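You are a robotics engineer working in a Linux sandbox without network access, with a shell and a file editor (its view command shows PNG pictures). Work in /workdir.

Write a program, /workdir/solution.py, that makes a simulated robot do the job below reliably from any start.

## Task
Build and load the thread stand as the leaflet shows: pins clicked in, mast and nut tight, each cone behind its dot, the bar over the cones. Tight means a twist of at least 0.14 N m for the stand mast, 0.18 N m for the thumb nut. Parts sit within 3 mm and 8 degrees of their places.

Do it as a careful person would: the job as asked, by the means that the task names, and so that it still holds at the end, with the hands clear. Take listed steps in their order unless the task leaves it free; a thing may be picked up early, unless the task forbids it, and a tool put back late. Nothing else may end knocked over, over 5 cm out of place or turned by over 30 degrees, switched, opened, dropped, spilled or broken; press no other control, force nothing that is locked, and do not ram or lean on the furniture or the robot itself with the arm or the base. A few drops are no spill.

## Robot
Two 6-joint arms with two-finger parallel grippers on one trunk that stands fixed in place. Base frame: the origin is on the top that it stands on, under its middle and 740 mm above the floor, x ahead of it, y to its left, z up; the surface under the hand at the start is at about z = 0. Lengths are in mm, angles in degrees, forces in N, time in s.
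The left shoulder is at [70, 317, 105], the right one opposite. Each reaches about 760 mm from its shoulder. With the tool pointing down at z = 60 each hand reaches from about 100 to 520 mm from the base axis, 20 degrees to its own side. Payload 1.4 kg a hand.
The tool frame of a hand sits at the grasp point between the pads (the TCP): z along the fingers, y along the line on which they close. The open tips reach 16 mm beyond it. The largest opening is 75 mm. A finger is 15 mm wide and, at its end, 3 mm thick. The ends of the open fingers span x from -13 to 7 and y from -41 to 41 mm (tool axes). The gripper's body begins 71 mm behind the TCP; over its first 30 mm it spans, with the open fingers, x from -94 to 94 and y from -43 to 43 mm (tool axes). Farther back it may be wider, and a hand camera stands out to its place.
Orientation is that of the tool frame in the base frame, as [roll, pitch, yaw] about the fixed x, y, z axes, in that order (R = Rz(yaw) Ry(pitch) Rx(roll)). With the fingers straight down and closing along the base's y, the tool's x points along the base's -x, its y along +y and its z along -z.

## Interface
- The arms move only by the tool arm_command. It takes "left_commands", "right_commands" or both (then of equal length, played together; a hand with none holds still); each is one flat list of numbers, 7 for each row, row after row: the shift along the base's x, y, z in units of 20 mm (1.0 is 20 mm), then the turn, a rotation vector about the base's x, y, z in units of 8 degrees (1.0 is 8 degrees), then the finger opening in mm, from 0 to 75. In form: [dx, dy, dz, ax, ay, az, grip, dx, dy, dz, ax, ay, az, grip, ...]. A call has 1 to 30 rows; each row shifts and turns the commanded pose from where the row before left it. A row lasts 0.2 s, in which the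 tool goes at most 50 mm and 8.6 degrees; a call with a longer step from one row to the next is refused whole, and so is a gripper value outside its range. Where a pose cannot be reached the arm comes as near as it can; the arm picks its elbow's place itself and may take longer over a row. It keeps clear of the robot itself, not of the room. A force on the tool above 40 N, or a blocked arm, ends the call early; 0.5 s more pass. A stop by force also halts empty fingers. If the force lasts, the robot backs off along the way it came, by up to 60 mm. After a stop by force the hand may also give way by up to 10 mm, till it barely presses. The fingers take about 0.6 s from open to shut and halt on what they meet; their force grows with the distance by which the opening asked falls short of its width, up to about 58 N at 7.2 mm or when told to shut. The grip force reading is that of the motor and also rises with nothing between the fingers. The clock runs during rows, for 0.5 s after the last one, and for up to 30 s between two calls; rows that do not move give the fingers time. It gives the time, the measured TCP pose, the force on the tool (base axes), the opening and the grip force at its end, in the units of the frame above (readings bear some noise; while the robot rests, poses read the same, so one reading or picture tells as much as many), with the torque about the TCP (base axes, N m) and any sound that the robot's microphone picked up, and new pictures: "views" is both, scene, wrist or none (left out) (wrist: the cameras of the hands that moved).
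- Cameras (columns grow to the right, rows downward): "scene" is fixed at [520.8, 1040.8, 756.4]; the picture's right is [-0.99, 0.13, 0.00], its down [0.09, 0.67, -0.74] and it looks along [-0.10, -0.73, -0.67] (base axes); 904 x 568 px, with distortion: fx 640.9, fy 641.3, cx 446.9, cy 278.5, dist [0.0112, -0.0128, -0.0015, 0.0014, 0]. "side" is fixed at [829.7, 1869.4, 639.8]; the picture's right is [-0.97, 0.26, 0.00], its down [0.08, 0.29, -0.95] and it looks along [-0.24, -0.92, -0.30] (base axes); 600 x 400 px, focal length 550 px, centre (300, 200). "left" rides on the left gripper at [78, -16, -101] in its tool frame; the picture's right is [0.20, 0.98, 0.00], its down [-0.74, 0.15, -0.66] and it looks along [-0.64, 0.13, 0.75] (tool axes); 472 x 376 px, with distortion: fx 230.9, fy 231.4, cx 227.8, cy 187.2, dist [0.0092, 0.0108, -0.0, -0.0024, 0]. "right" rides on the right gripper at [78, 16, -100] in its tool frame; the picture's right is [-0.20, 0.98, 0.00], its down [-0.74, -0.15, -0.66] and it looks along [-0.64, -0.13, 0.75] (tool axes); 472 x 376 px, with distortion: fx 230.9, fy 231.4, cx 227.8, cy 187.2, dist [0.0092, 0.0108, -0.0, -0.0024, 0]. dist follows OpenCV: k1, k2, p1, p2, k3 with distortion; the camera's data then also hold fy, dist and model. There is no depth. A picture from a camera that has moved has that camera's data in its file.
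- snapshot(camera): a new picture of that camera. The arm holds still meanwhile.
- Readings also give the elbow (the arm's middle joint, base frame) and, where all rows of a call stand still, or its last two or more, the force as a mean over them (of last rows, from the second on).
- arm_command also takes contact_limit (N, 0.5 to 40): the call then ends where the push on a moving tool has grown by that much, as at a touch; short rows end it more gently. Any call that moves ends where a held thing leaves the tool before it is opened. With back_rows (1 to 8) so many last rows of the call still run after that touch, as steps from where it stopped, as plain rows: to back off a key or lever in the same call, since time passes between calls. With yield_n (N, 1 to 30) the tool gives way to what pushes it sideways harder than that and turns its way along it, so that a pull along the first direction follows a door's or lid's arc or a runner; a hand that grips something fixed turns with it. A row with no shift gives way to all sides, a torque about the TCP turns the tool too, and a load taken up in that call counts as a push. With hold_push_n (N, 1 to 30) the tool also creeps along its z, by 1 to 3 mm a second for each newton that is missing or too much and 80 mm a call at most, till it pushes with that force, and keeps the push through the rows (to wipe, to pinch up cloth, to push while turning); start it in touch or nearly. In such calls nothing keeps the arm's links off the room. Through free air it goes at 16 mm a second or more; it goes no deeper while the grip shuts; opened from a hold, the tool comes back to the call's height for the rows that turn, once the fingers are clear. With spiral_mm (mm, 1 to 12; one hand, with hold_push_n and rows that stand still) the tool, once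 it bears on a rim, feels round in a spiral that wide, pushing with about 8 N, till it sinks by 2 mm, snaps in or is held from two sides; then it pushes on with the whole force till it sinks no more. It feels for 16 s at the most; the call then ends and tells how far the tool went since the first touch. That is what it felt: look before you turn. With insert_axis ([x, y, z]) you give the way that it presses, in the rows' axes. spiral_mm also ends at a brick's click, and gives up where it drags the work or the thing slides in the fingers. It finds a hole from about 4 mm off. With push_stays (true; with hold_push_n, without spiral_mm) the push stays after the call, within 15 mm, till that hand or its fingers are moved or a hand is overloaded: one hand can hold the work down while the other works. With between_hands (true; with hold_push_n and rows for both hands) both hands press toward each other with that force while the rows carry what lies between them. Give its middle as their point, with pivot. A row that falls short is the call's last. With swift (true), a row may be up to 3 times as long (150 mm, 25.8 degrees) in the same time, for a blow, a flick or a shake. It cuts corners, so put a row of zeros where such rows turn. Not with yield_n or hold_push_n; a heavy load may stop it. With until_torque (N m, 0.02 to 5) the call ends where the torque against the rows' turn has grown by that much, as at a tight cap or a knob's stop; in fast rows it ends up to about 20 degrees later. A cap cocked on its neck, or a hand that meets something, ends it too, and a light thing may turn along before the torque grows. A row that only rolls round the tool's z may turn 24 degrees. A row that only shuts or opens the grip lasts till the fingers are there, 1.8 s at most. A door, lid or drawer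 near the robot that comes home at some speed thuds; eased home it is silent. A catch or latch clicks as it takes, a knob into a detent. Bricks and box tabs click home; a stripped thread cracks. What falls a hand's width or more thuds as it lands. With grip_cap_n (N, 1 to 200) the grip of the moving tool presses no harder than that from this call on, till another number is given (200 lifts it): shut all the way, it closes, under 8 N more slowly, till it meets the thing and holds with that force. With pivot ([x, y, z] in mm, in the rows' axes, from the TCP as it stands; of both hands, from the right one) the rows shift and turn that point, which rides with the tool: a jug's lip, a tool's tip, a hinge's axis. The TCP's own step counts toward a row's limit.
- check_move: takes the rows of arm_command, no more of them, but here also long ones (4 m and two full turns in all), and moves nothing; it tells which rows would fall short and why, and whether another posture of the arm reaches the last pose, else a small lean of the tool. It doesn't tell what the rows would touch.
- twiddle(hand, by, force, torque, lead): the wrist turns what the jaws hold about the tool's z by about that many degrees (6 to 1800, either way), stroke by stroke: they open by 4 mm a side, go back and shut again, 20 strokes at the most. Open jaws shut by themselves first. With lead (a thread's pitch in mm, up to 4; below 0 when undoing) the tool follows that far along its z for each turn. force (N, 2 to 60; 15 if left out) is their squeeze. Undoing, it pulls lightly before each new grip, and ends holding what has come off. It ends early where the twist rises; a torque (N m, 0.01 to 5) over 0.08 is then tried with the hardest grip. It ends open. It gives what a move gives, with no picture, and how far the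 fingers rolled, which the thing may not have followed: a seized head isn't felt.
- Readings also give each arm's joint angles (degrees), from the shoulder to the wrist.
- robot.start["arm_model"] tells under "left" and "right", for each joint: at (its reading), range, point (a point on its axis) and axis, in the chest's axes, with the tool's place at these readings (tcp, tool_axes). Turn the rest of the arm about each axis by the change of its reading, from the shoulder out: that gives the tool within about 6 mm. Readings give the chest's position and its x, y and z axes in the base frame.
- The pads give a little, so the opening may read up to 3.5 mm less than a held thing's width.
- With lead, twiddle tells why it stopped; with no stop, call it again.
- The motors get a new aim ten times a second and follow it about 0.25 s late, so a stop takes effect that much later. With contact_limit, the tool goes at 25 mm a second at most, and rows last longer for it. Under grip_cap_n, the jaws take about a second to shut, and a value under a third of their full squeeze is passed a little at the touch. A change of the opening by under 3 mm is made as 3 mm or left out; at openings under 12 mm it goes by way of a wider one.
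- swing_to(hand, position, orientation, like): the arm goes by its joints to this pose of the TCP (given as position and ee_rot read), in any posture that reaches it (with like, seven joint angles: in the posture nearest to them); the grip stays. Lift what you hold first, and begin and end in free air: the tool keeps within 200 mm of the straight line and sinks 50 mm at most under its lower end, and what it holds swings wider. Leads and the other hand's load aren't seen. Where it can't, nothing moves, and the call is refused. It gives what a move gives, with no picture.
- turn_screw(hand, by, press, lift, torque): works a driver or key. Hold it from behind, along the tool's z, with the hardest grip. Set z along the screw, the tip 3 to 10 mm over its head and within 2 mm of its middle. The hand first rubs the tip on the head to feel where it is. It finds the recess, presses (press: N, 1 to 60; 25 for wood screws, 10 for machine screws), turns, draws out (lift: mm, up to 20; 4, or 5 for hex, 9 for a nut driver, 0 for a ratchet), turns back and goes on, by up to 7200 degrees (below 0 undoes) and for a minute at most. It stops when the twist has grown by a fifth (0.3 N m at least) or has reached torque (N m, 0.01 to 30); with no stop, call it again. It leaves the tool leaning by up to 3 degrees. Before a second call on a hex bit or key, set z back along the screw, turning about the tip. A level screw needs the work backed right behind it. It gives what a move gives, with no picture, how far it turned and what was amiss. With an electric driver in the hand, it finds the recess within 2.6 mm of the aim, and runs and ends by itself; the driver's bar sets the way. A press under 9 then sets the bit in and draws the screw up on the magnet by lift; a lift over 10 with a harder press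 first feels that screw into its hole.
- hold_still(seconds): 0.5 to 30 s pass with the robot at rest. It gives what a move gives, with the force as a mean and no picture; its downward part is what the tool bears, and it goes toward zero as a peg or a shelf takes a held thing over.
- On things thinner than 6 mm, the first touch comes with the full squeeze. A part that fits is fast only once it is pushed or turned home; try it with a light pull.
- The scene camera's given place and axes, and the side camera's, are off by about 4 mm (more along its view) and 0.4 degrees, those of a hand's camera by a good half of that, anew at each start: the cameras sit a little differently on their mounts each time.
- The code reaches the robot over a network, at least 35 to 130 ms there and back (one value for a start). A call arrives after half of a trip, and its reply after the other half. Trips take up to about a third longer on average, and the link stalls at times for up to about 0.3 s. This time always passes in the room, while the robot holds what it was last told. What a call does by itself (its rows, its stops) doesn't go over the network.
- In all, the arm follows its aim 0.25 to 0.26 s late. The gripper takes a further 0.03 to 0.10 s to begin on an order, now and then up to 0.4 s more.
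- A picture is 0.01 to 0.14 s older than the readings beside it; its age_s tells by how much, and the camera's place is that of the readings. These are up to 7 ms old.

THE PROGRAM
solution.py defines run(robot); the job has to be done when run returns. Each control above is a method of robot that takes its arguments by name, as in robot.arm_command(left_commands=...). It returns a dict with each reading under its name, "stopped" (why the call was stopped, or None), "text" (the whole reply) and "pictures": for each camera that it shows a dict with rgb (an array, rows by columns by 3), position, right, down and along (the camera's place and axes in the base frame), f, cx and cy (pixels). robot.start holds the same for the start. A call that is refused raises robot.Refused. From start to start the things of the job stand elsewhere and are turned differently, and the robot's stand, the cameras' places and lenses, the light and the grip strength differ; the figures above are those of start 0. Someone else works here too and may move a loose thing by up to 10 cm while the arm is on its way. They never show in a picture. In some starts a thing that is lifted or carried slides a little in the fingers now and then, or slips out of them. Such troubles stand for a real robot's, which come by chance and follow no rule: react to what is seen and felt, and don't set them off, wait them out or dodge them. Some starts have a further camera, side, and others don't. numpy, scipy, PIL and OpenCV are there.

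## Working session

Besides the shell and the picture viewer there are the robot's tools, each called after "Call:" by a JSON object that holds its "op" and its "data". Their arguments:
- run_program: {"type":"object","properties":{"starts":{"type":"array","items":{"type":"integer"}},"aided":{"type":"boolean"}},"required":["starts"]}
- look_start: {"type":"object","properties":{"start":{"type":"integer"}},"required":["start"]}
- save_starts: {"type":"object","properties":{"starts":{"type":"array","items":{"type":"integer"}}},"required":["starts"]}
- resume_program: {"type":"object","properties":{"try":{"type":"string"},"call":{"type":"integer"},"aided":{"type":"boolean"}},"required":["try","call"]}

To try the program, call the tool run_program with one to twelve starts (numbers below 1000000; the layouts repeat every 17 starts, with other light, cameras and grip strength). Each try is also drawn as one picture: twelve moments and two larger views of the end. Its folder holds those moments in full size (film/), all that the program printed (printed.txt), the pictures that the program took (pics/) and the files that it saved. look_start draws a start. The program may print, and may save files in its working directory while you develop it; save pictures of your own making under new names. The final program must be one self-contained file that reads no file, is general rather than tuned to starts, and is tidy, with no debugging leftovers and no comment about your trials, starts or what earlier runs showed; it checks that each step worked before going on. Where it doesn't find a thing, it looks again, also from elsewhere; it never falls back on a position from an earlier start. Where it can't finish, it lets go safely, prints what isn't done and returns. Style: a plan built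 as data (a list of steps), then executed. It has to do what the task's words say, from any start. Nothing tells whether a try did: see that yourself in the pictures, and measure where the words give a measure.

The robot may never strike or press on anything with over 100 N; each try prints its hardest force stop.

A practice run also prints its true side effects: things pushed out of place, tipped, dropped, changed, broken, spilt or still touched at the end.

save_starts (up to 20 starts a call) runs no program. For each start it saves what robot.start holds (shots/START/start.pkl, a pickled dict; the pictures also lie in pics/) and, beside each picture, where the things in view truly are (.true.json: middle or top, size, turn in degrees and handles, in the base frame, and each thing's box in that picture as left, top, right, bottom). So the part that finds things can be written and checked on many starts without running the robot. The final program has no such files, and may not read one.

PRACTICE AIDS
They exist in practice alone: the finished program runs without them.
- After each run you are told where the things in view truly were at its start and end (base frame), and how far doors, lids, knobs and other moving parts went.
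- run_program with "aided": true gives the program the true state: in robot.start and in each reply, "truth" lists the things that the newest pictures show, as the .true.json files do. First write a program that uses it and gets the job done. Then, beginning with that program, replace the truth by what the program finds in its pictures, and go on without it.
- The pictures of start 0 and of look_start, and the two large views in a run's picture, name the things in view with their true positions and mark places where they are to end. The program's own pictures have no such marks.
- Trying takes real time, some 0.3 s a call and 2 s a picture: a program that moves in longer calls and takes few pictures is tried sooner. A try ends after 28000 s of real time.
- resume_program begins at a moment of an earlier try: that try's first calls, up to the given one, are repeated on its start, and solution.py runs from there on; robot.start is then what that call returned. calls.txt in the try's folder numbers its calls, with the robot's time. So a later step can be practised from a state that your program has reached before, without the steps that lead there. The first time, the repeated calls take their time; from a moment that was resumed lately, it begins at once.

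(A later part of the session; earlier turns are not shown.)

View /workdir/tmp/m.png

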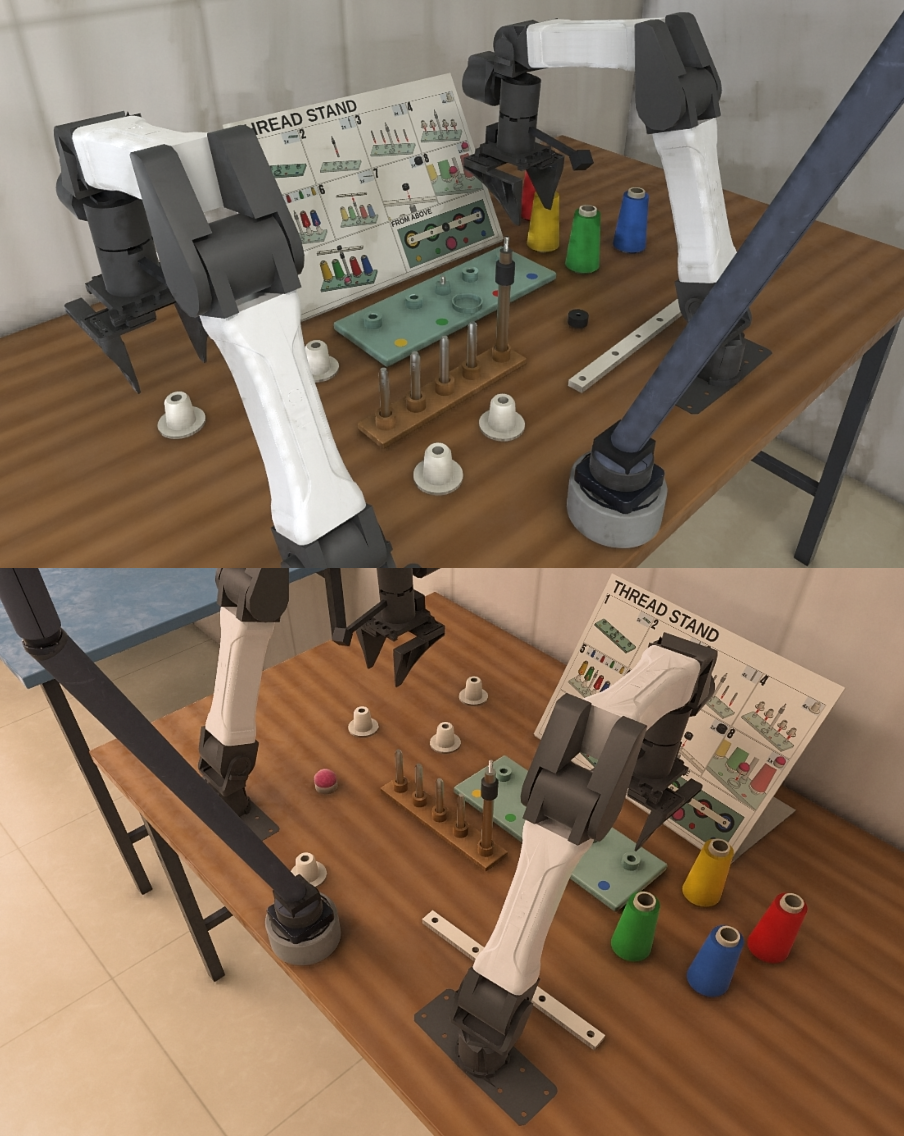

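```bash
cd /workdir && cat > tmp/st.py <<'E'
import re,sys,collections,numpy as np
D=collections.defaultdict(list)
for p in sys.argv[1:]:
    for l in open(p+'/notes.txt'):
        if ' look ' in l:
            cam='scene' if 'scene' in l else 'hand'
            for k,n,s in re.findall(r'([a-z]{3})(\d+)/([\d.]+)',l): D[cam,k].append((int(n),float(s)))
for k in sorted(D):
    a=np.array(D[k]);b=a[a[:,0]>=40,1]
    print(k,len(a),'share pct 1,5,25,50:',np.percentile(a[:,1],[1,5,25,50]).round(1),' n>=40:',len(b),np.percentile(b,[0,1,5,25]).round(1) if len(b) else '')
E
python3 tmp/st.py runs/019_start{2,3,4}; cat dev/src/45_find.py; sed -n '/#292/,/#331/p' runs/019_start3/notes.txt | cut -c1-170
```

```text
('hand', 'bar') 112 share pct 1,5,25,50: [0.7 0.7 0.8 0.8]  n>=40: 103 [0.6 0.7 0.7 0.8]
('hand', 'con') 533 share pct 1,5,25,50: [0.1 0.6 0.8 0.9]  n>=40: 338 [0.5 0.6 0.7 0.8]
('hand', 'cus') 148 share pct 1,5,25,50: [0.4 0.6 0.8 0.8]  n>=40: 56 [0.6 0.6 0.6 0.7]
('hand', 'hol') 596 share pct 1,5,25,50: [0.3 0.5 0.7 0.8]  n>=40: 236 [0.1 0.3 0.5 0.7]
('hand', 'lea') 376 share pct 1,5,25,50: [0.5 0.6 0.9 1. ]  n>=40: 289 [0.5 0.5 0.6 0.9]
('hand', 'mas') 287 share pct 1,5,25,50: [0.7 0.7 0.8 0.9]  n>=40: 179 [0.5 0.8 0.8 0.9]
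('hand', 'nut') 95 share pct 1,5,25,50: [0.6 0.7 0.8 0.9]  n>=40: 59 [0.6 0.6 0.7 0.7]
('hand', 'pin') 558 share pct 1,5,25,50: [0.7 0.8 0.9 0.9]  n>=40: 148 [0.7 0.7 0.8 0.9]
('hand', 'pla') 336 share pct 1,5,25,50: [0.6 0.7 0.9 0.9]  n>=40: 249 [0.5 0.6 0.7 0.8]
('hand', 'rac') 197 share pct 1,5,25,50: [0.7 0.8 0.8 0.9]  n>=40: 194 [0.7 0.7 0.8 0.8]
('scene', 'bar') 52 share pct 1,5,25,50: [0.7 0.7 1.  1. ]  n>=40: 51 [0.7 0.7 0.7 1. ]
('scene', 'con') 184 share pct 1,5,25,50: [0.1 0.8 1.  1. ]  n>=40: 126 [0.9 0.9 0.9 1. ]
('scene', 'cus') 31 share pct 1,5,25,50: [0.7 0.8 0.8 0.9]  n>=40: 0 
('scene', 'hol') 144 share pct 1,5,25,50: [0.6 0.8 0.9 1. ]  n>=40: 27 [1. 1. 1. 1.]
('scene', 'lea') 53 share pct 1,5,25,50: [0.9 0.9 1.  1. ]  n>=40: 53 [0.9 0.9 0.9 1. ]
('scene', 'mas') 43 share pct 1,5,25,50: [0.6 0.7 0.8 0.9]  n>=40: 39 [0.6 0.7 0.8 0.8]
('scene', 'nut') 43 share pct 1,5,25,50: [0.9 1.  1.  1. ]  n>=40: 0 
('scene', 'pin') 102 share pct 1,5,25,50: [0.4 0.5 0.8 0.8]  n>=40: 0 
('scene', 'pla') 53 share pct 1,5,25,50: [0.9 0.9 0.9 1. ]  n>=40: 53 [0.8 0.9 0.9 0.9]
('scene', 'rac') 53 share pct 1,5,25,50: [0.7 0.7 0.8 0.8]  n>=40: 52 [0.7 0.7 0.7 0.8]
# ---------------------------------------------------------------- finding things anew

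CELL = 4.0
MAP_X, MAP_Y = np.meshgrid(np.arange(-80, 880, CELL), np.arange(-760, 760, CELL), indexing="ij")
# A thing's tone, level cuts through it, and a rim round it that shows the bare table; cuts and rim
# are given as (z, half width, half length or 0 if round).
CUTS = {"plate": ("mint", [(12, 56, 168)], (0, 70, 183)),
        "bar": ("white", [(8, 8, 146)], (0, 20, 160)),
        "cone": (None, [(15, 22, 0), (50, 20, 0), (85, 17, 0)], (0, 36, 0)),
        "holder": ("white", [(2, 25, 0), (20, 13, 0), (37, 11, 0)], (0, 36, 0)),
        "cushion": ("pink", [(25, 11, 0)], (0, 28, 0)),
        "nut": ("dark", [(6, 10, 0), (15, 10, 0)], (0, 24, 0)),
        "mast": ("dark", [(138, 8, 0), (150, 8, 0)], (144, 30, 0))}


def stencil(half_width, half_length, yaw, rim=False):
    """Weights that average a map over a disc or a turned rectangle, or one side of its rim."""
    reach = int(np.hypot(half_width, half_length) / CELL) + 3
    x, y = CELL * np.mgrid[-reach:reach + 1, -reach:reach + 1]
    c, s, _ = towards(yaw)
    across, along = c * x + s * y, c * y - s * x
    depth = (np.maximum(np.abs(across) - half_width, np.abs(along) - half_length)
             if half_length else np.hypot(x, y) - half_width)
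    weights = (np.abs(depth - CELL) <= CELL) & (across > 0) if rim else depth <= 0
    return weights.astype(np.float32) / weights.sum()


class Search:
    """What some views show where the things that are known leave them free."""

    def __init__(self, views, known):
        self.views = [(view, np.where(view.hidden(known), -1, view.tones())) for view in views]

    def evidence(self, z, values, otherwise):
        """The mean worth of the tones that the views show at each cell of a level plane."""
        table = np.array([values.get(tone, otherwise) for tone in TONES] + [0], np.float32)
        total, count = 0, 0.3
        for view, tones in self.views:
            if z not in view.maps:
                local = carry(inv(view.pose()), np.stack([MAP_X, MAP_Y, 0 * MAP_X + z], -1))
                uv = view.pixels(local)
                index = view.lookup(np.arange(tones.size).reshape(tones.shape), uv)
                view.maps[z] = np.where(view.inside(uv) & (local[..., 2] > 30), index, -1)
            shown = np.append(tones, -1)[view.maps[z]]
            total, count = total + table[shown], count + (shown >= 0)
        return (total / count).astype(np.float32)

    def places(self, kind, colour=None, count=8):
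        """The poses on the table at which the views' tones best suit a thing."""
        tone, cuts, rim = CUTS[kind]
        tone = tone or colour
        worth = {tone: 1, "wood": -1, "grey": 0.7 if tone == "white" else 0.2}
        layers = [self.evidence(z, worth, -0.2) for z, *_ in cuts]
        ground = self.evidence(rim[0], {tone: -1, "wood": 1}, -0.2)
        best, best_yaw = np.full(MAP_X.shape, -9.0), np.zeros(MAP_X.shape)
        for yaw in range(0, 180, 3) if rim[2] else [0]:
            inner = np.mean([cv2.filter2D(layer, -1, stencil(*cut[1:], yaw))
                             for layer, cut in zip(layers, cuts)], 0)
            sides = [cv2.filter2D(ground, -1, stencil(*rim[1:], yaw + turn, True))
                     for turn in range(0, 360, 180 if rim[2] else 90)]
            outer = np.min(sides, 0) + np.mean(sides, 0)
            merit = np.where((inner > 0.1) & (MAP_X > -20), inner + 0.4 * outer, -9)
            best_yaw[merit > best] = yaw
            best = np.maximum(best, merit)
        found = []
        while len(found) < count and best.max() > 0.15:
            k = np.unravel_index(best.argmax(), best.shape)
            found.append(pose((MAP_X[k], MAP_Y[k], 0), yaw=best_yaw[k]))
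            best[np.hypot(MAP_X - MAP_X[k], MAP_Y - MAP_Y[k]) < 30] = -9
        return found

    def racks(self):
        """For each likely collar of the mast, the turns of the rack that suit the edges best."""
        marks = [(x, y, z) for x in (-24.3, 24.3) for y in range(-110, 111, 20) for z in (0, 9.5)]
        marks += [(x, y, z) for x in (-5, 5) for y in RACK_PINS for z in (18, 26, 50, 65, 80, 90)]
        found = []
        for T in self.places("mast", count=4):
            poses = [T @ pose(yaw=yaw) @ pose((0, -RACK_MAST, 0)) for yaw in range(0, 360, 2)]
            points, merit = np.array([carry(P, marks) for P in poses]), 0
            for view, tones in self.views:
                uv = view.project(points)
                seen = view.inside(uv) & (view.lookup(tones, uv) >= 0)
                merit += (view.lookup(view.wood_edges(), uv) * seen).sum(1) / (seen.sum(1) + 20)
            peaks = np.flatnonzero((merit > np.roll(merit, 1)) & (merit >= np.roll(merit, -1)))
            found += [(merit[k], poses[k]) for k in peaks]
        return [T for _, T in sorted(found, key=lambda pair: -pair[0])[:6]]

    def dots(self, T):
        """The thread colour at each dot of a plate at T, and how many samples showed it."""
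        votes = np.zeros((len(STATIONS), len(TONES) + 1))
        for (view, tones), x, y in itertools.product(self.views, (-4, 0, 4), (-4, 0, 4)):
            uv = view.project(carry(T, [(DOT_X + x, at + y, PLATE_TOP) for at in STATIONS]))
            votes[range(len(STATIONS)), view.lookup(tones, uv)] += view.inside(uv)
        votes[:, TONES.index("red")] += votes[:, TONES.index("pink")]
        order = max(itertools.permutations(THREAD_COLOURS),
                    key=lambda o: sum(v[TONES.index(c)] for v, c in zip(votes, o)))
        return order, np.array([v[TONES.index(c)] for v, c in zip(votes, order)])


#292 t415 look scene pla119/1.0 lea114/1.0 rac110/0.8 pin27/0.8 hol32/1.0 hol40/1.0 hol38/1.0 con46/1.0 con45/1.0 con38/1.0 con45/1.0 bar120/1.0 cus32/0.8 nut26/1.0
#292 t415 CARRY holder 0.67 right 50.00 90 30 P[438.57 -107.84 29.73][-0.04 0.05 0.07]
#295 t425 look right hol74/0.9 hol13/1.0
#295 t425   settle [-5.66 1.79 -1.22] 0.85
#296 t426   settle [0.02 0.08 0.23] 0.22
#298 t428 look right hol119/0.4 cus36/0.4
#298 t428 TROUBLE the holder is not where it was
#301 t431 look scene pla56/0.9 lea79/1.0 rac56/0.9 mas43/0.8 hol38/1.0 con31/0.9 con34/0.9 con22/1.0 bar32/1.0 cus22/0.7
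#302 t431 look right 
#304 t434 look right pla75/1.0 lea49/1.0 rac131/0.8 pin21/0.8 pin21/0.7 hol36/0.7 hol37/0.9 hol36/0.8 cus35/0.9
#304 t434 FOUND holder 1 P[291.09 301.20 -0.02][0.00 -0.00 0.07]
#305 t434 look scene pla106/0.9 lea99/1.0 rac56/0.9 mas46/0.8 pin20/0.8 pin27/0.7 pin17/0.5 hol25/1.0 hol40/1.0 hol38/1.0 hol26/0.9 bar76/1.0 cus32/0.8
#305 t434 CARRY holder 0.63 right 50.00 90 30 P[438.59 -107.72 29.73][-0.04 0.05 0.05]
#307 t439 look right hol84/0.9
#307 t439   settle [1.23 0.52 3.78] 0.69
#309 t441 look right hol120/0.5 cus23/0.4
#311 t442 look right hol105/0.4 cus39/0.3
#311 t442   settle [0.54 -0.82 -1.16] 0.22
#312 t444 closed holder 30.00 P[-1.01 1.11 26.82][-97.69 97.05 45.66]
#314 t446 SLID holder 0.49 0.66 P[-0.07 2.21 -1.62][-2.54 0.23 0.00]
#314 t446 look right hol76/0.7
#314 t446 inhand P[-0.10 -6.36 25.04][-94.65 94.17 48.63] 30.00 76/0.66
#317 t455 look right pla13/1.0 lea120/0.8 mas80/0.9 pin22/1.0 pin33/0.8 pin24/0.9 pin43/1.0 hol33/0.9 hol76/0.3 hol37/0.7
#317 t455 inhand P[-0.08 -5.95 24.68][-94.70 94.27 48.64] 30.00 76/0.26
#319 t457 SLID holder 0.21 0.26 P[-0.01 -0.09 5.37][-0.02 -0.05 0.00]
#319 t457 look right pla37/1.0 lea124/0.8 mas81/0.9 pin22/0.9 pin41/0.9 pin24/1.0 pin50/0.8 hol35/0.9 hol73/0.3 hol45/0.7
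#319 t457 inhand P[-0.02 -5.49 19.55][-94.69 94.29 48.69] 30.00 73/0.26
#322 t460 SLID holder 0.19 0.30 P[-0.02 -0.04 5.14][-0.04 -0.01 0.00]
#322 t460 look right pla79/0.9 lea120/0.8 mas89/0.9 pin22/1.0 pin48/0.9 pin26/0.9 pin43/0.8 hol36/0.9 hol70/0.3 hol50/0.6
#322 t460 inhand P[-0.02 -5.53 14.28][-94.65 94.25 48.73] 30.00 70/0.30
#322 t460 probe holder (0, 0) [0.31 1.01 5.63] [4.20 1.10 -2.04] [3.96 -0.49 3.46] 1.90
#329 t470 SLID holder 0.14 0.24 P[0.02 -0.02 -10.56][0.04 0.01 -0.00]
#329 t470 SLID holder 0.24 0.38 P[0.02 -0.73 15.60][-2.03 -0.29 -0.01]
#329 t470 look right pla101/0.8 lea118/0.7 mas89/1.0 pin22/1.0 pin50/1.0 pin26/0.9 pin44/0.8 hol38/0.9 hol63/0.4 hol53/0.6
#329 t470 inhand P[0.00 -5.17 13.21][-93.27 93.08 50.37] 30.00 63/0.38
#329 t470 probe holder (-1.5, 0) [-0.12 0.24 6.82] [4.13 -0.14 -3.18] [3.32 -0.65 1.25] 1.20
#334 t476 look right pla125/0.8 lea118/0.8 mas86/0.9 pin16/1.0 pin45/0.9 pin20/0.9 pin48/0.7 hol37/0.8 hol61/0.2 hol60/0.6
#334 t476 inhand P[0.04 -4.93 12.65][-93.18 92.99 50.47] 30.00 61/0.20
#334 t476 probe holder (1.5, 0) [2.34 -0.47 6.18] [3.97 0.05 -4.30] [3.78 -0.52 -3.72] 2.40
#335 t477 lower [4.62 0.77 59.18] [-1.50 -0.60 1.00]
#339 t481 look right pla130/0.8 lea119/0.8 mas61/0.9 pin22/0.9 pin52/0.9 pin22/1.0 pin26/0.9 hol47/0.9 hol69/0.8 hol32/0.3 hol55/0.7
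#339 t481 MOUNTED holder P[18.06 -58.17 29.69][0.17 -0.01 0.00] 69/0.84
#339 t481 CHECKPOINT 339
#340 t481 look scene pla121/0.8 lea97/1.0 rac68/0.9 mas42/0.6 pin15/0.7 pin15/0.4 pin15/0.5 hol38/1.0 hol30/0.9 con32/0.9 bar76/1.0 cus32/0.9
#340 t481 CARRY holder 3.15 left 45.00 0 310 P[438.96 -184.33 29.79][-0.04 0.05 0.18]
#343 t488 look left lea21/0.9 hol83/1.0
#343 t488   settle [0.47 -1.48 -0.41] 0.57
#345 t490 look left lea19/1.0 hol107/0.9
#347 t491 look left lea15/0.9 hol117/0.5
#347 t491   settle [-0.39 0.52 0.46] 0.18
#348 t493 closed holder 30.40 P[-0.34 -0.34 24.37][0.10 134.79 -0.21]
#350 t495 look left lea21/1.0 hol86/0.7
#350 t495 inhand P[0.01 0.14 24.48][0.15 135.01 0.05] 30.40 86/0.73
#353 t506 look left pla39/1.0 lea54/1.0 pin49/0.9 pin29/0.9 hol86/0.6 con76/1.0 con39/1.0 con42/0.8 con50/0.8
#353 t506 inhand P[0.28 0.17 24.35][0.16 135.02 0.04] 30.40 86/0.59
#355 t508 look left pla85/0.9 lea46/1.0 pin36/0.9 pin33/0.9 hol30/0.8 hol86/0.7 con82/1.0 con42/0.9 con44/0.8 con50/0.8
#355 t508 inhand P[0.33 0.18 24.34][0.17 135.02 0.06] 30.40 86/0.74
#358 t510 look left pla90/0.9 lea41/1.0 pin34/0.9 pin33/0.8 hol36/0.8 hol86/0.7 con82/0.9 con43/0.9 con42/0.9 con49/0.8
#358 t510 inhand P[0.33 0.18 24.35][0.19 135.01 0.07] 30.40 86/0.73
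#358 t510 probe holder (0, 0) [0.22 0.17 3.48] [1.41 -2.17 -4.12] [0.54 0.34 -6.13] 2.70
#359 t512 lower [0.33 -0.95 50.99] [4.50 -4.80 1.10]
#360 t513 lower [0.26 -0.09 39.18] [-0.80 1.80 -1.40]
#361 t515 lower [-1.62 -1.04 22.75] [3.90 -4.40 1.10]
#362 t516 lower [0.41 -0.14 10.19] [3.50 -4.00 1.60]
#363 t517 lower [0.53 -0.50 1.19] [1.20 -2.10 4.80]
#367 t521 look left pla23/1.0 lea53/1.0 pin30/0.8 pin33/0.9 hol34/0.8 hol64/1.0 con65/1.0 con44/0.9 con31/0.9 con48/0.8
#367 t521 MOUNTED holder P[18.26 -135.24 30.19][-0.08 -0.14 0.00] 64/1.00
#367 t521 CHECKPOINT 367
#368 t521 look scene pla85/1.0 lea106/1.0 rac108/0.7 mas59/0.9 pin20/0.8 pin20/0.7 hol31/1.0 hol31/0.9 con33/0.8 con45/1.0 con39/1.0 con45/1.0 bar120/1.0 cus32/0.9 nut26/
#368 t521 CARRY green cone 2.65 left 50.00 300 320 P[438.06 8.87 33.65][-0.03 0.05 0.12]
#370 t524 look left pla67/1.0 lea49/1.0 pin26/0.8 hol64/0.8 con58/0.9 con110/0.8 con28/0.5 con46/0.7 bar31/1.0
#370 t524   settle [-1.53 0.57 3.49] 0.38
#372 t527 look left pla42/0.9 lea53/1.0 pin26/0.9 hol46/0.6 con56/1.0 con112/0.8 con17/0.6 con31/0.7
#374 t529 look left pla38/0.9 lea55/1.0 hol37/0.7 con48/1.0 con117/0.8 con23/0.7
#374 t529   settle [0.32 -0.35 -0.77] 0.16
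#375 t531 closed green cone 44.10 P[0.42 -0.13 82.69][67.34 115.48 -31.39]
#377 t533 look left pla27/1.0 lea71/1.0 pin16/0.9 hol36/0.9 con60/0.9 con89/0.8 con21/1.0
#377 t533 inhand P[0.09 -0.07 81.88][67.45 115.48 -31.09] 44.10 89/0.79
#379 t540 look left lea102/1.0 mas69/0.9 pin21/0.9 pin24/1.0 hol21/1.0 hol25/1.0 con46/1.0 con91/0.8 con33/0.8
#379 t540 inhand P[0.14 -0.15 81.27][67.55 115.64 -30.98] 44.10 91/0.78
#381 t541 look left lea102/1.0 mas64/0.9 pin22/0.8 pin24/0.9 hol25/1.0 hol27/1.0 con46/1.0 con91/0.7 con33/0.7
#381 t541 inhand P[0.12 -0.15 81.35][67.61 115.70 -30.89] 44.10 91/0.74
#384 t544 look left lea107/1.0 mas70/0.9 pin13/0.5 pin22/0.8 pin26/0.9 hol28/1.0 hol29/1.0 con45/0.9 con91/0.7 con33/0.7
#384 t544 inhand P[0.10 -0.14 81.42][67.65 115.78 -30.81] 44.10 91/0.75
#384 t544 probe cone (0, 0) [-0.65 0.22 5.81] [-2.28 -0.11 -9.61] [-1.39 2.67 -10.23] 0.50
#385 t546 lower [-1.74 1.73 39.58] [0.90 0.30 0.40]
#386 t547 lower [-2.13 1.01 25.95] [0.20 0.00 0.90]
#387 t548 lower [-1.53 1.59 11.91] [-0.50 0.20 -0.10]
#388 t549 lower [-0.41 0.67 0.41] [0.30 0.20 0.50]
#389 t549 look left pla82/0.9 lea97/0.7 mas60/1.0 pin32/0.9 pin22/1.0 pin26/0.8 hol40/0.7 hol58/0.9 hol38/1.0 con42/0.7 con91/0.7 con25/0.4
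#389 t549 inhand P[0.14 -0.20 81.52][67.70 115.89 -30.73] 44.10 91/0.75
#389 t549 centre [-0.25 0.72 0.37]
#393 t554 look left pla112/0.9 lea123/1.0 mas56/0.9 pin26/0.8 pin21/0.9 pin22/0.9 hol44/0.9 hol52/0.9 hol36/1.0 hol24/0.9 con44/0.9 con106/0.8 con25/0.7 con26/0.8
#393 t554 MOUNTED green cone P[18.87 57.64 33.07][0.03 0.07 -0.00] 106/0.81
#393 t554 CHECKPOINT 393
#394 t554 look scene pla67/1.0 lea119/1.0 rac101/0.8 pin20/0.7 pin19/0.7 hol31/0.9 hol22/0.9 con46/1.0 con39/1.0 con45/1.0 bar120/1.0 cus32/0.9 nut26/1.0
#394 t554 CARRY red cone 3.14 right 30.00 350 70 P[438.67 -107.28 33.69][-0.03 0.05 0.12]
#397 t560 look right lea40/1.0 con82/1.0
#397 t560   settle [2.38 2.40 3.01] 0.81
#399 t562 look right lea26/1.0 con114/1.0
#401 t563 look right lea15/0.9 con138/0.9
< truncated lines 221-311 >
...9 -8.71] [0.26 0.31 -9.24] 1.50
#490 t664 lower [-0.42 0.29 43.23] [3.80 0.80 2.20]
#491 t665 lower [-0.08 -0.15 30.86] [0.50 -0.30 -1.10]
#492 t666 lower [-0.25 0.25 18.62] [4.10 1.60 1.10]
#493 t667 lower [-0.77 -0.26 7.60] [4.50 0.70 0.90]
#494 t668 lower [-0.37 0.42 0.81] [3.80 0.80 4.20]
#495 t668 look right pla65/0.8 lea71/0.8 mas66/0.9 hol26/0.8 hol27/0.8 con97/0.9 con101/0.8
#495 t668 inhand P[0.62 -0.39 81.67][27.99 158.06 -5.03] 45.40 101/0.79
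#495 t668 centre [-0.10 0.29 0.80]
#499 t673 look right pla32/0.8 lea94/0.9 mas105/0.9 con26/1.0 con83/0.9 con83/1.0
#499 t673 MOUNTED blue cone P[18.11 -134.64 33.92][-0.01 -0.01 0.00] 83/0.96
#499 t673 CHECKPOINT 499
#500 t673 look scene pla87/1.0 lea91/0.9 rac76/0.9 con49/0.9 con14/0.9 con19/0.6 con46/0.9 bar120/1.0 cus32/0.8 nut22/1.0
#500 t673 CARRY bar 6.29 left 40.00 90 270 P[438.51 -49.16 194.62][0.00 0.06 45.14]
#503 t681 look left bar210/1.0
#503 t681   settle [-3.68 2.60 -1.22] 0.77
#505 t682 look left bar238/1.0
#507 t684 look left bar250/1.0
#507 t684   settle [0.35 -0.24 2.11] 0.38
#508 t685 closed bar 21.30 P[0.07 -8.14 17.65][-104.24 104.26 37.59]
#510 t686 look left bar163/1.0
#510 t686 inhand P[-0.08 -7.90 17.56][-104.16 104.47 37.54] 21.30 163/1.00
#512 t691 look left lea79/1.0 mas15/0.9 con45/1.0 con45/1.0 bar163/0.7
#512 t691 inhand P[-0.08 -7.86 17.52][-104.17 104.47 37.54] 21.30 163/0.72
#514 t693 look left lea80/1.0 mas21/0.9 con49/1.0 con47/1.0 bar163/0.8
#514 t693 inhand P[-0.08 -7.85 17.52][-104.18 104.47 37.53] 21.30 163/0.84
#517 t696 look left lea76/1.0 mas19/0.9 con53/0.9 con47/1.0 bar163/0.8
#517 t696 inhand P[-0.08 -7.84 17.50][-104.18 104.46 37.54] 21.30 163/0.79
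#517 t696 probe bar (0, 0) [0.79 0.18 3.19] [1.40 -0.84 -7.72] [0.61 -0.08 -8.44] 1.70
#518 t698 lower [0.10 -0.64 0.99] [5.20 -4.20 2.70]
#522 t702 look left lea89/1.0 mas27/0.8 con38/1.0 con42/1.0 bar206/0.9
#522 t702 MOUNTED bar P[18.06 0.01 195.23][0.14 -0.05 45.18] 206/0.88
#522 t702 CHECKPOINT 522
#523 t702 look scene pla82/1.0 lea79/0.9 rac116/0.8 con49/0.9 con24/0.9 con40/0.9 cus32/0.9 nut26/1.0
#523 t702 skew 45.19 P[18.06 0.01 195.23][0.14 -0.05 45.19]
#523 t702 shove -41.57 12.96 left P[326.20 24.45 203.14][57.92 140.02 -15.52] P[405.13 78.65 203.18][41.66 144.91 -11.16]
#525 t704 look left pla148/0.9 lea96/1.0 mas40/0.8 hol18/0.9 hol15/0.9 hol17/0.8 con71/0.9 con46/0.9 con61/1.0 con53/1.0 bar51/0.8 nut21/1.0
#530 t715 look left pla53/0.8 lea107/1.0 mas79/0.9 hol16/0.8 con62/1.0 con68/1.0 con64/1.0 con46/1.0 bar190/0.8
#531 t715 look scene pla78/1.0 lea93/1.0 rac111/0.8 con49/0.9 con14/0.1 con43/0.9 bar72/1.0 cus32/0.8 nut26/1.0
#531 t715 skew 4.36 P[18.09 0.12 195.20][0.14 0.21 4.36]
#531 t715 shove -4.36 13.12 left P[395.35 76.04 203.24][42.92 144.60 -11.50] P[413.12 79.83 203.17][40.82 145.12 -10.94]
#533 t716 look left pla60/0.8 lea107/1.0 mas79/0.9 hol16/0.7 con64/1.0 con71/1.0 con64/1.0 con46/1.0 bar187/0.8
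#538 t723 look left pla44/0.8 lea112/1.0 mas79/0.8 hol13/0.8 con59/1.0 con66/1.0 con63/1.0 con45/1.0 bar190/0.9
#539 t723 look scene pla81/1.0 lea91/1.0 rac109/0.7 con49/0.9 con16/0.1 con44/0.9 bar73/1.0 cus32/0.8 nut26/1.0
#539 t723 skew 1.14 P[18.23 0.25 195.17][0.12 0.36 1.14]
#539 t723 CHECKPOINT 539
#540 t723 look scene pla81/1.0 lea91/1.0 rac109/0.8 con49/0.9 con16/0.1 con44/0.9 bar73/1.0 cus32/0.8 nut26/1.0
#540 t723 CARRY nut 6.89 right 40.00 40 50 P[438.80 -49.72 204.62][-0.02 0.06 0.11]
#543 t730 look right pla252/0.7 lea21/0.5 rac41/0.9 mas50/0.8 hol15/0.7 hol29/0.7 hol25/0.5 con22/0.0 con67/0.7 con64/0.9 cus42/0.7 nut56/0.7
#543 t730   settle [-2.34 2.36 -0.80] 1.05
#545 t732 look right pla237/0.7 rac42/0.7 mas40/0.8 hol14/0.5 hol35/0.5 hol29/0.2 con28/0.1 con56/0.8 con63/0.9 cus41/0.8 nut61/0.7
#547 t733 look right pla204/0.6 rac35/0.8 mas34/0.9 hol35/0.9 hol29/0.5 con28/0.1 con53/0.8 con44/1.0 cus41/0.8 nut62/0.7
#547 t733   settle [0.87 -0.11 0.73] 0.33
#548 t735 closed nut 28.90 P[-5.23 -3.80 19.46][-48.80 132.81 17.60]
#550 t736 look right pla188/0.8 rac56/0.9 hol24/0.7 hol29/0.8 hol16/0.4 con29/0.7 con25/1.0 con83/0.9 cus42/0.9 nut36/0.7
#550 t736 inhand P[-5.12 -4.33 19.18][-48.80 133.07 17.65] 28.90 36/0.69
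#552 t742 look right lea62/1.0 mas39/0.8 con43/1.0 con40/0.9 bar221/0.9 nut36/0.8
#552 t742 inhand P[-5.16 -4.40 19.21][-48.79 133.00 17.70] 28.90 36/0.81
#554 t743 look right lea60/0.9 mas45/0.8 con46/1.0 con46/0.9 bar233/0.8 nut36/0.8
#554 t743 inhand P[-5.18 -4.44 19.22][-48.78 132.98 17.72] 28.90 36/0.81
#557 t746 look right lea61/0.9 mas36/0.9 con46/1.0 con49/0.9 bar223/0.8 nut36/0.8
#557 t746 inhand P[-5.19 -4.45 19.21][-48.78 132.98 17.75] 28.90 36/0.81
#557 t746 probe nut (0, 0) [0.53 0.90 4.71] [0.56 1.60 -0.52] [0.08 0.75 -0.43] 4.30
#561 t750 look right lea61/0.9 mas37/0.9 con46/1.0 con49/0.9 bar222/0.8 nut36/0.8
#561 t750 inhand P[-5.20 -4.49 19.23][-48.76 132.94 17.76] 28.90 36/0.78
#561 t750 probe nut (-1.5, 0) [-1.03 0.72 2.52] [-0.72 0.84 -0.61] [-0.80 1.02 -0.67] 4.40
#565 t754 look right lea64/0.9 mas36/0.9 con44/1.0 con44/0.9 bar234/0.8 nut36/0.8
#565 t754 inhand P[-5.20 -4.49 19.20][-48.76 132.93 17.77] 28.90 36/0.83
#565 t754 probe nut (1.5, 0) [1.83 0.90 8.57] [2.66 0.94 0.26] [2.16 -0.24 0.69] 4.90
#569 t759 look right lea61/0.9 mas36/0.9 con46/1.0 con49/0.9 bar224/0.8 nut36/0.8
#569 t759 inhand P[-5.21 -4.50 19.20][-48.75 132.92 17.79] 28.90 36/0.81
#569 t759 probe nut (0, 0) [0.69 0.02 6.31] [0.36 0.65 -1.23] [0.11 -0.13 -0.92] 5.30
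#573 t764 look right lea62/0.8 mas38/0.9 con47/1.0 con51/0.9 bar222/0.7 nut36/0.8
#573 t764 inhand P[-5.18 -4.49 19.28][-48.73 132.86 17.80] 28.70 36/0.78
#573 t764 probe nut (-3, 0) [-3.17 0.82 1.94] [-1.18 0.49 -3.41] [-1.26 -0.08 -3.56] 3.90
#574 t765 lower [-0.20 -0.30 5.13] [1.20 1.00 7.80]
#575 t770 stroke 50 -10 0.00 0.10 [-3.70 -4.80 -2.30] [18.00 -0.00 209.83]
#579 t776 look right pla30/1.0 lea82/0.6 rac84/0.9 mas22/0.7 con30/0.9 con26/1.0 bar164/0.8 cus33/0.8 nut62/0.8
#579 t776   settle [-1.18 0.85 -0.21] 0.18
#580 t778 closed nut 28.10 P[0.22 -7.06 19.04][-99.28 107.98 36.49]
#582 t786 stroke 85 -10 0.02 0.07 [-3.40 -3.60 -0.10] [17.98 0.01 210.80]
#586 t792 look right pla30/1.0 lea80/0.6 rac83/0.9 mas23/0.8 con31/1.0 con30/0.8 bar169/0.8 cus33/0.8 nut62/0.8
#586 t792   settle [-0.16 -0.32 -0.37] 0.31
#587 t794 closed nut 27.20 P[-0.16 -5.86 21.86][-98.80 107.83 36.39]
#589 t802 stroke 85 -10 0.03 0.08 [-3.00 -4.70 -0.20] [17.98 0.00 210.55]
#593 t808 look right pla30/1.0 lea82/0.6 rac84/0.9 mas21/0.9 con31/1.0 con28/0.9 bar173/0.8 cus33/0.8 nut62/0.7
#593 t808   settle [0.00 -0.04 -0.87] 0.21
#594 t809 closed nut 27.20 P[0.07 -5.85 22.40][-98.99 107.90 36.14]
#595 t814 stroke 85 -10 0.03 0.08 [-3.10 -4.40 -4.30] [18.00 0.03 210.36]
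#598 t819 look right pla30/1.0 lea83/0.5 rac84/0.9 mas21/0.7 con31/0.9 con29/0.9 bar173/0.8 cus33/0.8 nut62/0.8
#598 t819   settle [0.05 -0.09 -0.94] 0.13
#599 t821 closed nut 27.70 P[-0.28 -5.73 21.93][-98.88 107.82 36.09]
#600 t826 stroke 85 -10 0.03 0.07 [-3.80 -5.00 -2.10] [18.06 0.08 210.17]
#603 t831 look right pla30/1.0 lea83/0.6 rac84/0.9 mas19/0.7 con31/0.9 con29/0.9 bar169/0.8 cus33/0.9 nut62/0.7
#603 t831   settle [-0.25 -0.28 -1.59] 0.22
#604 t832   settle [-0.68 -0.43 1.05] 0.25
#605 t833 closed nut 27.90 P[-0.15 -6.08 18.27][-99.03 108.04 36.47]
#606 t838 stroke 85 -10 0.04 0.08 [-1.80 -5.10 -0.30] [18.09 0.11 209.96]
#609 t843 look right pla30/1.0 lea84/0.5 rac84/0.9 mas18/0.7 con31/0.9 con28/0.9 bar171/0.8 cus33/0.9 nut62/0.7
#609 t843   settle [-0.41 -1.05 -0.89] 0.24
#610 t845 closed nut 28.30 P[-0.10 -4.73 22.75][-99.01 107.67 35.89]
#611 t850 stroke 85 -10 0.03 0.06 [-3.70 -5.10 -3.10] [18.12 0.14 209.68]
#614 t855 look right pla30/1.0 lea81/0.6 rac84/0.9 mas20/0.8 con31/0.9 con29/0.9 bar168/0.8 cus33/0.9 nut62/0.8
#614 t855   settle [-0.56 -0.19 -1.13] 0.15
#615 t857 closed nut 28.70 P[-0.06 -6.29 22.26][-98.79 108.07 36.33]
#616 t862 stroke 85 -10 0.06 0.10 [-3.10 -4.50 -3.70] [18.13 0.14 209.37]
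#619 t867 look right pla31/1.0 lea80/0.6 rac86/0.9 mas20/0.8 con31/0.9 con30/0.8 bar171/0.8 cus33/0.8 nut62/0.8
#619 t867   settle [-0.17 -0.08 -1.05] 0.21
#620 t869 closed nut 28.90 P[-0.32 -6.00 22.73][-99.07 107.72 36.20]
#621 t874 stroke 85 -10 0.02 0.05 [-2.50 -4.10 -5.20] [18.14 0.14 209.20]
#624 t879 look right pla30/1.0 lea83/0.5 rac84/0.9 mas19/0.7 con31/0.9 con29/0.9 bar174/0.8 cus33/0.8 nut62/0.8
#624 t879   settle [-0.33 -0.70 -1.07] 0.26
#625 t880 closed nut 29.10 P[-0.05 -6.12 21.76][-99.15 107.66 36.48]
#626 t885 stroke 85 -10 0.03 0.07 [-3.10 -4.40 -3.50] [18.15 0.13 208.80]
#629 t890 look right pla31/1.0 lea80/0.6 rac86/0.9 mas21/0.7 con31/0.9 con32/0.8 bar175/0.8 cus33/0.9 nut62/0.8
#629 t890   settle [0.44 -0.83 -0.35] 0.27
#630 t892 closed nut 28.90 P[-0.43 -5.35 21.37][-99.23 107.90 36.12]
#631 t897 stroke 85 -10 0.03 0.07 [-4.30 -4.90 -0.30] [18.16 0.13 208.60]
#634 t902 look right pla33/1.0 lea81/0.6 rac86/0.9 mas21/0.7 con31/0.9 con31/0.8 bar174/0.8 cus33/0.8 nut62/0.7
#634 t902   settle [0.43 -0.57 -0.87] 0.12
#635 t904 closed nut 28.30 P[-0.42 -5.73 21.58][-99.16 107.84 36.10]
#636 t909 stroke 85 -10 -0.02 0.02 [-4.70 -5.30 -1.90] [18.17 0.15 208.39]
#639 t914 look right pla31/1.0 lea82/0.5 rac86/0.9 mas20/0.8 con31/0.9 con31/0.8 bar175/0.8 cus33/0.9 nut62/0.7
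#639 t914   settle [0.10 -0.58 -0.51] 0.34
#640 t916 closed nut 27.70 P[0.24 -4.94 20.49][-99.41 107.69 35.95]
#641 t920 stroke 85 -10 0.05 0.09 [-2.20 -3.50 -3.60] [18.19 0.17 208.04]
#644 t926 look right pla31/1.0 lea80/0.6 rac86/0.9 mas20/0.7 con31/0.9 con31/0.8 bar173/0.8 cus33/0.9 nut62/0.7
#644 t926   settle [-0.46 -0.13 -0.62] 0.29
#645 t928 closed nut 27.20 P[0.25 -5.47 20.86][-98.95 107.87 36.39]
#646 t932 stroke 85 -10 0.05 0.09 [-3.80 -5.60 -5.00] [18.20 0.16 207.67]
#649 t937 look right pla39/0.9 lea79/0.6 rac86/0.9 mas23/0.7 con32/0.9 con33/0.8 bar179/0.8 cus33/0.8 nut62/0.8
#649 t937   settle [0.84 0.18 -0.75] 0.14
#650 t939 closed nut 27.70 P[-0.09 -5.73 21.97][-99.14 107.84 35.99]
#651 t944 stroke 85 -10 0.01 0.05 [-1.60 -2.90 -4.70] [18.20 0.14 207.41]
#654 t949 look right pla31/1.0 lea83/0.5 rac86/0.9 mas20/0.8 con31/0.9 con31/0.8 bar179/0.8 cus33/0.8 nut62/0.7
#654 t949   settle [0.29 -1.64 -1.36] 0.18
#655 t950 closed nut 27.90 P[-0.01 -4.48 20.11][-99.12 108.11 36.25]
#656 t955 stroke 85 -10 -0.04 0.00 [-2.10 -2.50 -4.50] [18.20 0.14 207.32]
#659 t960 look right pla40/1.0 lea79/0.6 rac88/0.9 mas23/0.7 con31/0.9 con33/0.8 bar174/0.9 cus33/0.9 nut62/0.7
#659 t960   settle [0.45 -0.19 -0.90] 0.46
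#660 t962 closed nut 28.10 P[-0.21 -5.49 21.21][-99.11 108.00 35.48]
#661 t968 stroke 85 -10 -0.02 0.02 [-2.00 -3.70 -4.50] [18.21 0.14 207.08]
#664 t973 look right pla40/0.9 lea80/0.6 rac86/0.9 mas23/0.7 con31/0.9 con33/0.8 bar168/0.8 cus33/0.8 nut62/0.8
#664 t973   settle [-0.20 0.09 -0.57] 0.15
#665 t975 closed nut 28.10 P[-0.20 -6.67 21.67][-98.92 107.89 36.31]
#666 t980 stroke 85 -10 0.03 0.07 [-2.90 -4.20 -2.70] [18.21 0.12 206.73]
#669 t985 look right pla39/0.9 lea78/0.6 rac86/0.9 mas23/0.7 con32/0.9 con34/0.8 bar171/0.8 cus33/0.9 nut62/0.9
#669 t985   settle [0.44 -0.10 -0.71] 0.26
#670 t987 closed nut 28.50 P[-0.44 -5.94 22.20][-98.98 107.66 36.31]
#671 t992 stroke 85 -10 0.00 0.04 [0.20 -0.10 0.80] [18.22 0.11 206.60]
#674 t997 look right pla40/1.0 lea79/0.6 rac86/0.9 mas23/0.6 con31/0.9 con33/0.8 bar169/0.8 cus33/0.8 nut62/0.8
#674 t997   settle [-0.08 -0.65 -1.07] 0.27
#675 t999 closed nut 28.90 P[-0.30 -5.21 22.15][-99.18 107.61 36.11]
#676 t1003 stroke 85 -10 0.05 0.09 [-2.80 -3.40 -3.70] [18.22 0.11 206.17]
#679 t1008 look right pla39/1.0 lea79/0.5 rac88/0.9 mas23/0.7 con31/0.9 con34/0.8 bar176/0.8 cus33/0.8 nut62/0.7
#679 t1008   settle [0.66 -0.81 -0.82] 0.40
#680 t1011 closed nut 29.10 P[-0.64 -5.15 21.82][-99.43 107.70 35.71]
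#681 t1015 stroke 85 -10 -0.03 0.01 [-3.20 -2.80 0.00] [18.23 0.11 206.07]
#684 t1020 look right pla40/1.0 lea79/0.5 rac88/0.9 mas24/0.8 con31/0.9 con34/0.8 bar173/0.8 cus33/0.8 nut62/0.7
#684 t1020   settle [0.42 -0.00 -0.71] 0.26
#685 t1022 closed nut 29.10 P[0.17 -5.68 20.98][-99.39 107.77 36.12]
#686 t1027 stroke 85 -10 0.02 0.06 [-2.70 -3.80 -2.80] [18.25 0.13 205.83]
#689 t1032 look right pla39/0.8 lea78/0.6 rac86/0.9 mas23/0.8 con32/0.9 con35/0.7 bar169/0.8 cus33/0.8 nut62/0.8
#689 t1032   settle [0.27 -0.31 -1.20] 0.32
#690 t1034 closed nut 28.90 P[-0.39 -5.45 20.98][-99.12 108.00 36.49]
#691 t1039 stroke 85 -10 0.04 0.08 [-1.30 -3.10 -4.60] [18.26 0.12 205.47]
#694 t1044 look right pla39/0.8 lea79/0.6 rac88/0.9 mas24/0.7 con32/0.9 con35/0.8 bar171/0.8 cus33/0.8 nut62/0.8
#694 t1044   settle [0.48 -0.22 -0.90] 0.17
#695 t1045 closed nut 28.50 P[-0.44 -5.34 21.37][-99.20 107.76 36.04]
#696 t1051 stroke 85 -10 0.30 0.34 [-1.30 -3.90 -2.30] [18.26 0.12 205.22]
#700 t1055 look right lea90/0.8 mas39/0.9 con39/0.9 con42/0.9 con37/1.0 bar229/0.8 nut62/0.8
#700 t1055   settle [0.79 -0.51 1.08] 0.23
#701 t1056 closed nut 28.90 P[-6.28 -2.07 19.81][-24.71 138.24 9.02]
#702 t1059 stroke 20 -10 0.37 0.41 [0.90 -4.10 0.50] [18.23 -0.02 204.94]
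#706 t1064 look right lea67/0.7 mas36/0.9 con47/1.0 con51/0.9 bar201/0.7 nut62/0.9
#708 t1066 look right lea75/0.9 mas15/0.8 con39/0.9 con32/0.9 bar184/0.9 nut56/0.9
#708 t1066 MOUNTED nut P[18.22 -0.04 204.95][-0.01 -0.81 0.00] 56/0.86
#708 t1066 CHECKPOINT 708
#709 t1066 look scene pla59/1.0 lea77/0.9 rac99/0.7 con42/1.0 con32/0.8 con46/0.9 bar64/1.0 cus32/0.9 nut26/1.0
#709 t1066 CARRY cushion 8.04 right 45.00 80 10 P[383.75 -49.70 15.79][-0.02 0.06 0.13]
#712 t1074 look right rac107/0.8 cus87/0.7
#712 t1074   settle [-0.62 2.91 -0.62] 0.38
#714 t1075 look right rac173/0.9 cus98/0.6
#716 t1076 look right rac175/0.9 cus94/0.6
#716 t1076   settle [0.10 0.01 -1.39] 0.06
#717 t1078 closed cushion 37.00 P[0.19 -5.45 26.69][-90.37 107.99 37.46]
#719 t1080 look right rac165/0.9 cus57/0.7
#719 t1080 inhand P[-0.97 -5.86 26.58][-90.64 108.28 37.24] 37.00 57/0.70
#721 t1084 look right pla280/0.5 lea28/0.7 mas39/0.9 hol30/0.6 hol32/0.6 hol21/0.6 hol25/0.7 con83/0.5 con33/1.0 con38/1.0 con74/0.8 cus57/0.6
#721 t1084 inhand P[-0.99 -5.80 26.56][-90.74 108.40 37.13] 37.00 57/0.60
#723 t1086 look right pla278/0.6 lea27/0.7 mas39/0.9 hol31/0.6 hol28/0.7 hol23/0.7 hol23/0.8 con85/0.5 con32/1.0 con33/1.0 con74/0.8 cus58/0.7
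#723 t1086 inhand P[-1.01 -5.79 26.56][-90.76 108.41 37.09] 37.00 58/0.71
#726 t1089 SLID cushion 0.38 0.47 P[0.01 -0.00 -5.30][0.04 -0.01 0.00]
#726 t1089 look right pla309/0.7 lea25/0.7 mas40/0.9 hol37/0.5 hol27/0.4 hol28/0.5 hol25/0.7 con83/0.5 con27/1.0 con26/0.9 con74/0.8 cus32/0.5
#726 t1089 inhand P[-1.03 -5.78 31.90][-90.75 108.39 37.11] 37.00 32/0.47
#726 t1089 probe cushion (0, 0) [-0.46 0.81 4.65] [0.61 1.33 -7.39] [1.49 -0.01 -12.25] 1.50
#727 t1091 lower [1.16 0.45 -2.76] [-0.60 -1.30 -1.80]
#731 t1094 look right pla206/0.7 lea39/1.0 mas82/0.9 hol26/0.7 hol29/0.9 hol18/0.7 hol29/0.7 con81/0.6 con70/1.0 con47/1.0 con67/0.8 cus65/0.8
#731 t1094 MOUNTED cushion P[-36.54 0.11 16.33][-0.03 -0.09 -0.00] 65/0.85
```

```bash
cd /workdir && cat dev/ov.py | head -40; OMP_NUM_THREADS=1 python3 dev/ov.py runs/019_start3 right 295 334 4 0.85
```

```text
"""ov.py RUN cams a b [cols scale] : pictures with the believed outlines"""
from rp import *
d=sys.argv[1];L=readlog(d);B=[]
with open(d+'/belief.pkl','rb') as f:
    while True:
        try: B.append(pickle.load(f))
        except EOFError: break
a,b=int(sys.argv[3]),int(sys.argv[4]);cols=int(sys.argv[5]) if len(sys.argv)>5 else 3;sc=float(sys.argv[6]) if len(sys.argv)>6 else 1.2
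crop=eval(sys.argv[7]) if len(sys.argv)>7 else None
ims=[]
for n,c,T,things in B:
    if c not in sys.argv[2].split(',') or not a<=n<=b: continue
    p=[e for e in L if e[3]==n][-1][2]['pictures'][c];bl=Belief();v=View(p,Frame(bl,None,T,spread()),POLE_BALLS[:1]);v.raw=p['rgb']
    G=[Thing(bl,k,None,P,spread(),col) for k,col,P in things if k!='easel']
    im=draw(v,G,sc)
    if crop: x0,y0,x1,y1=[int(x*sc) for x in crop];im=im[y0:y1,x0:x1]
    ims.append(lab(im,f'{n}{c[0]}'))
mont(ims,'/workdir/tmp/m.png',cols)
```

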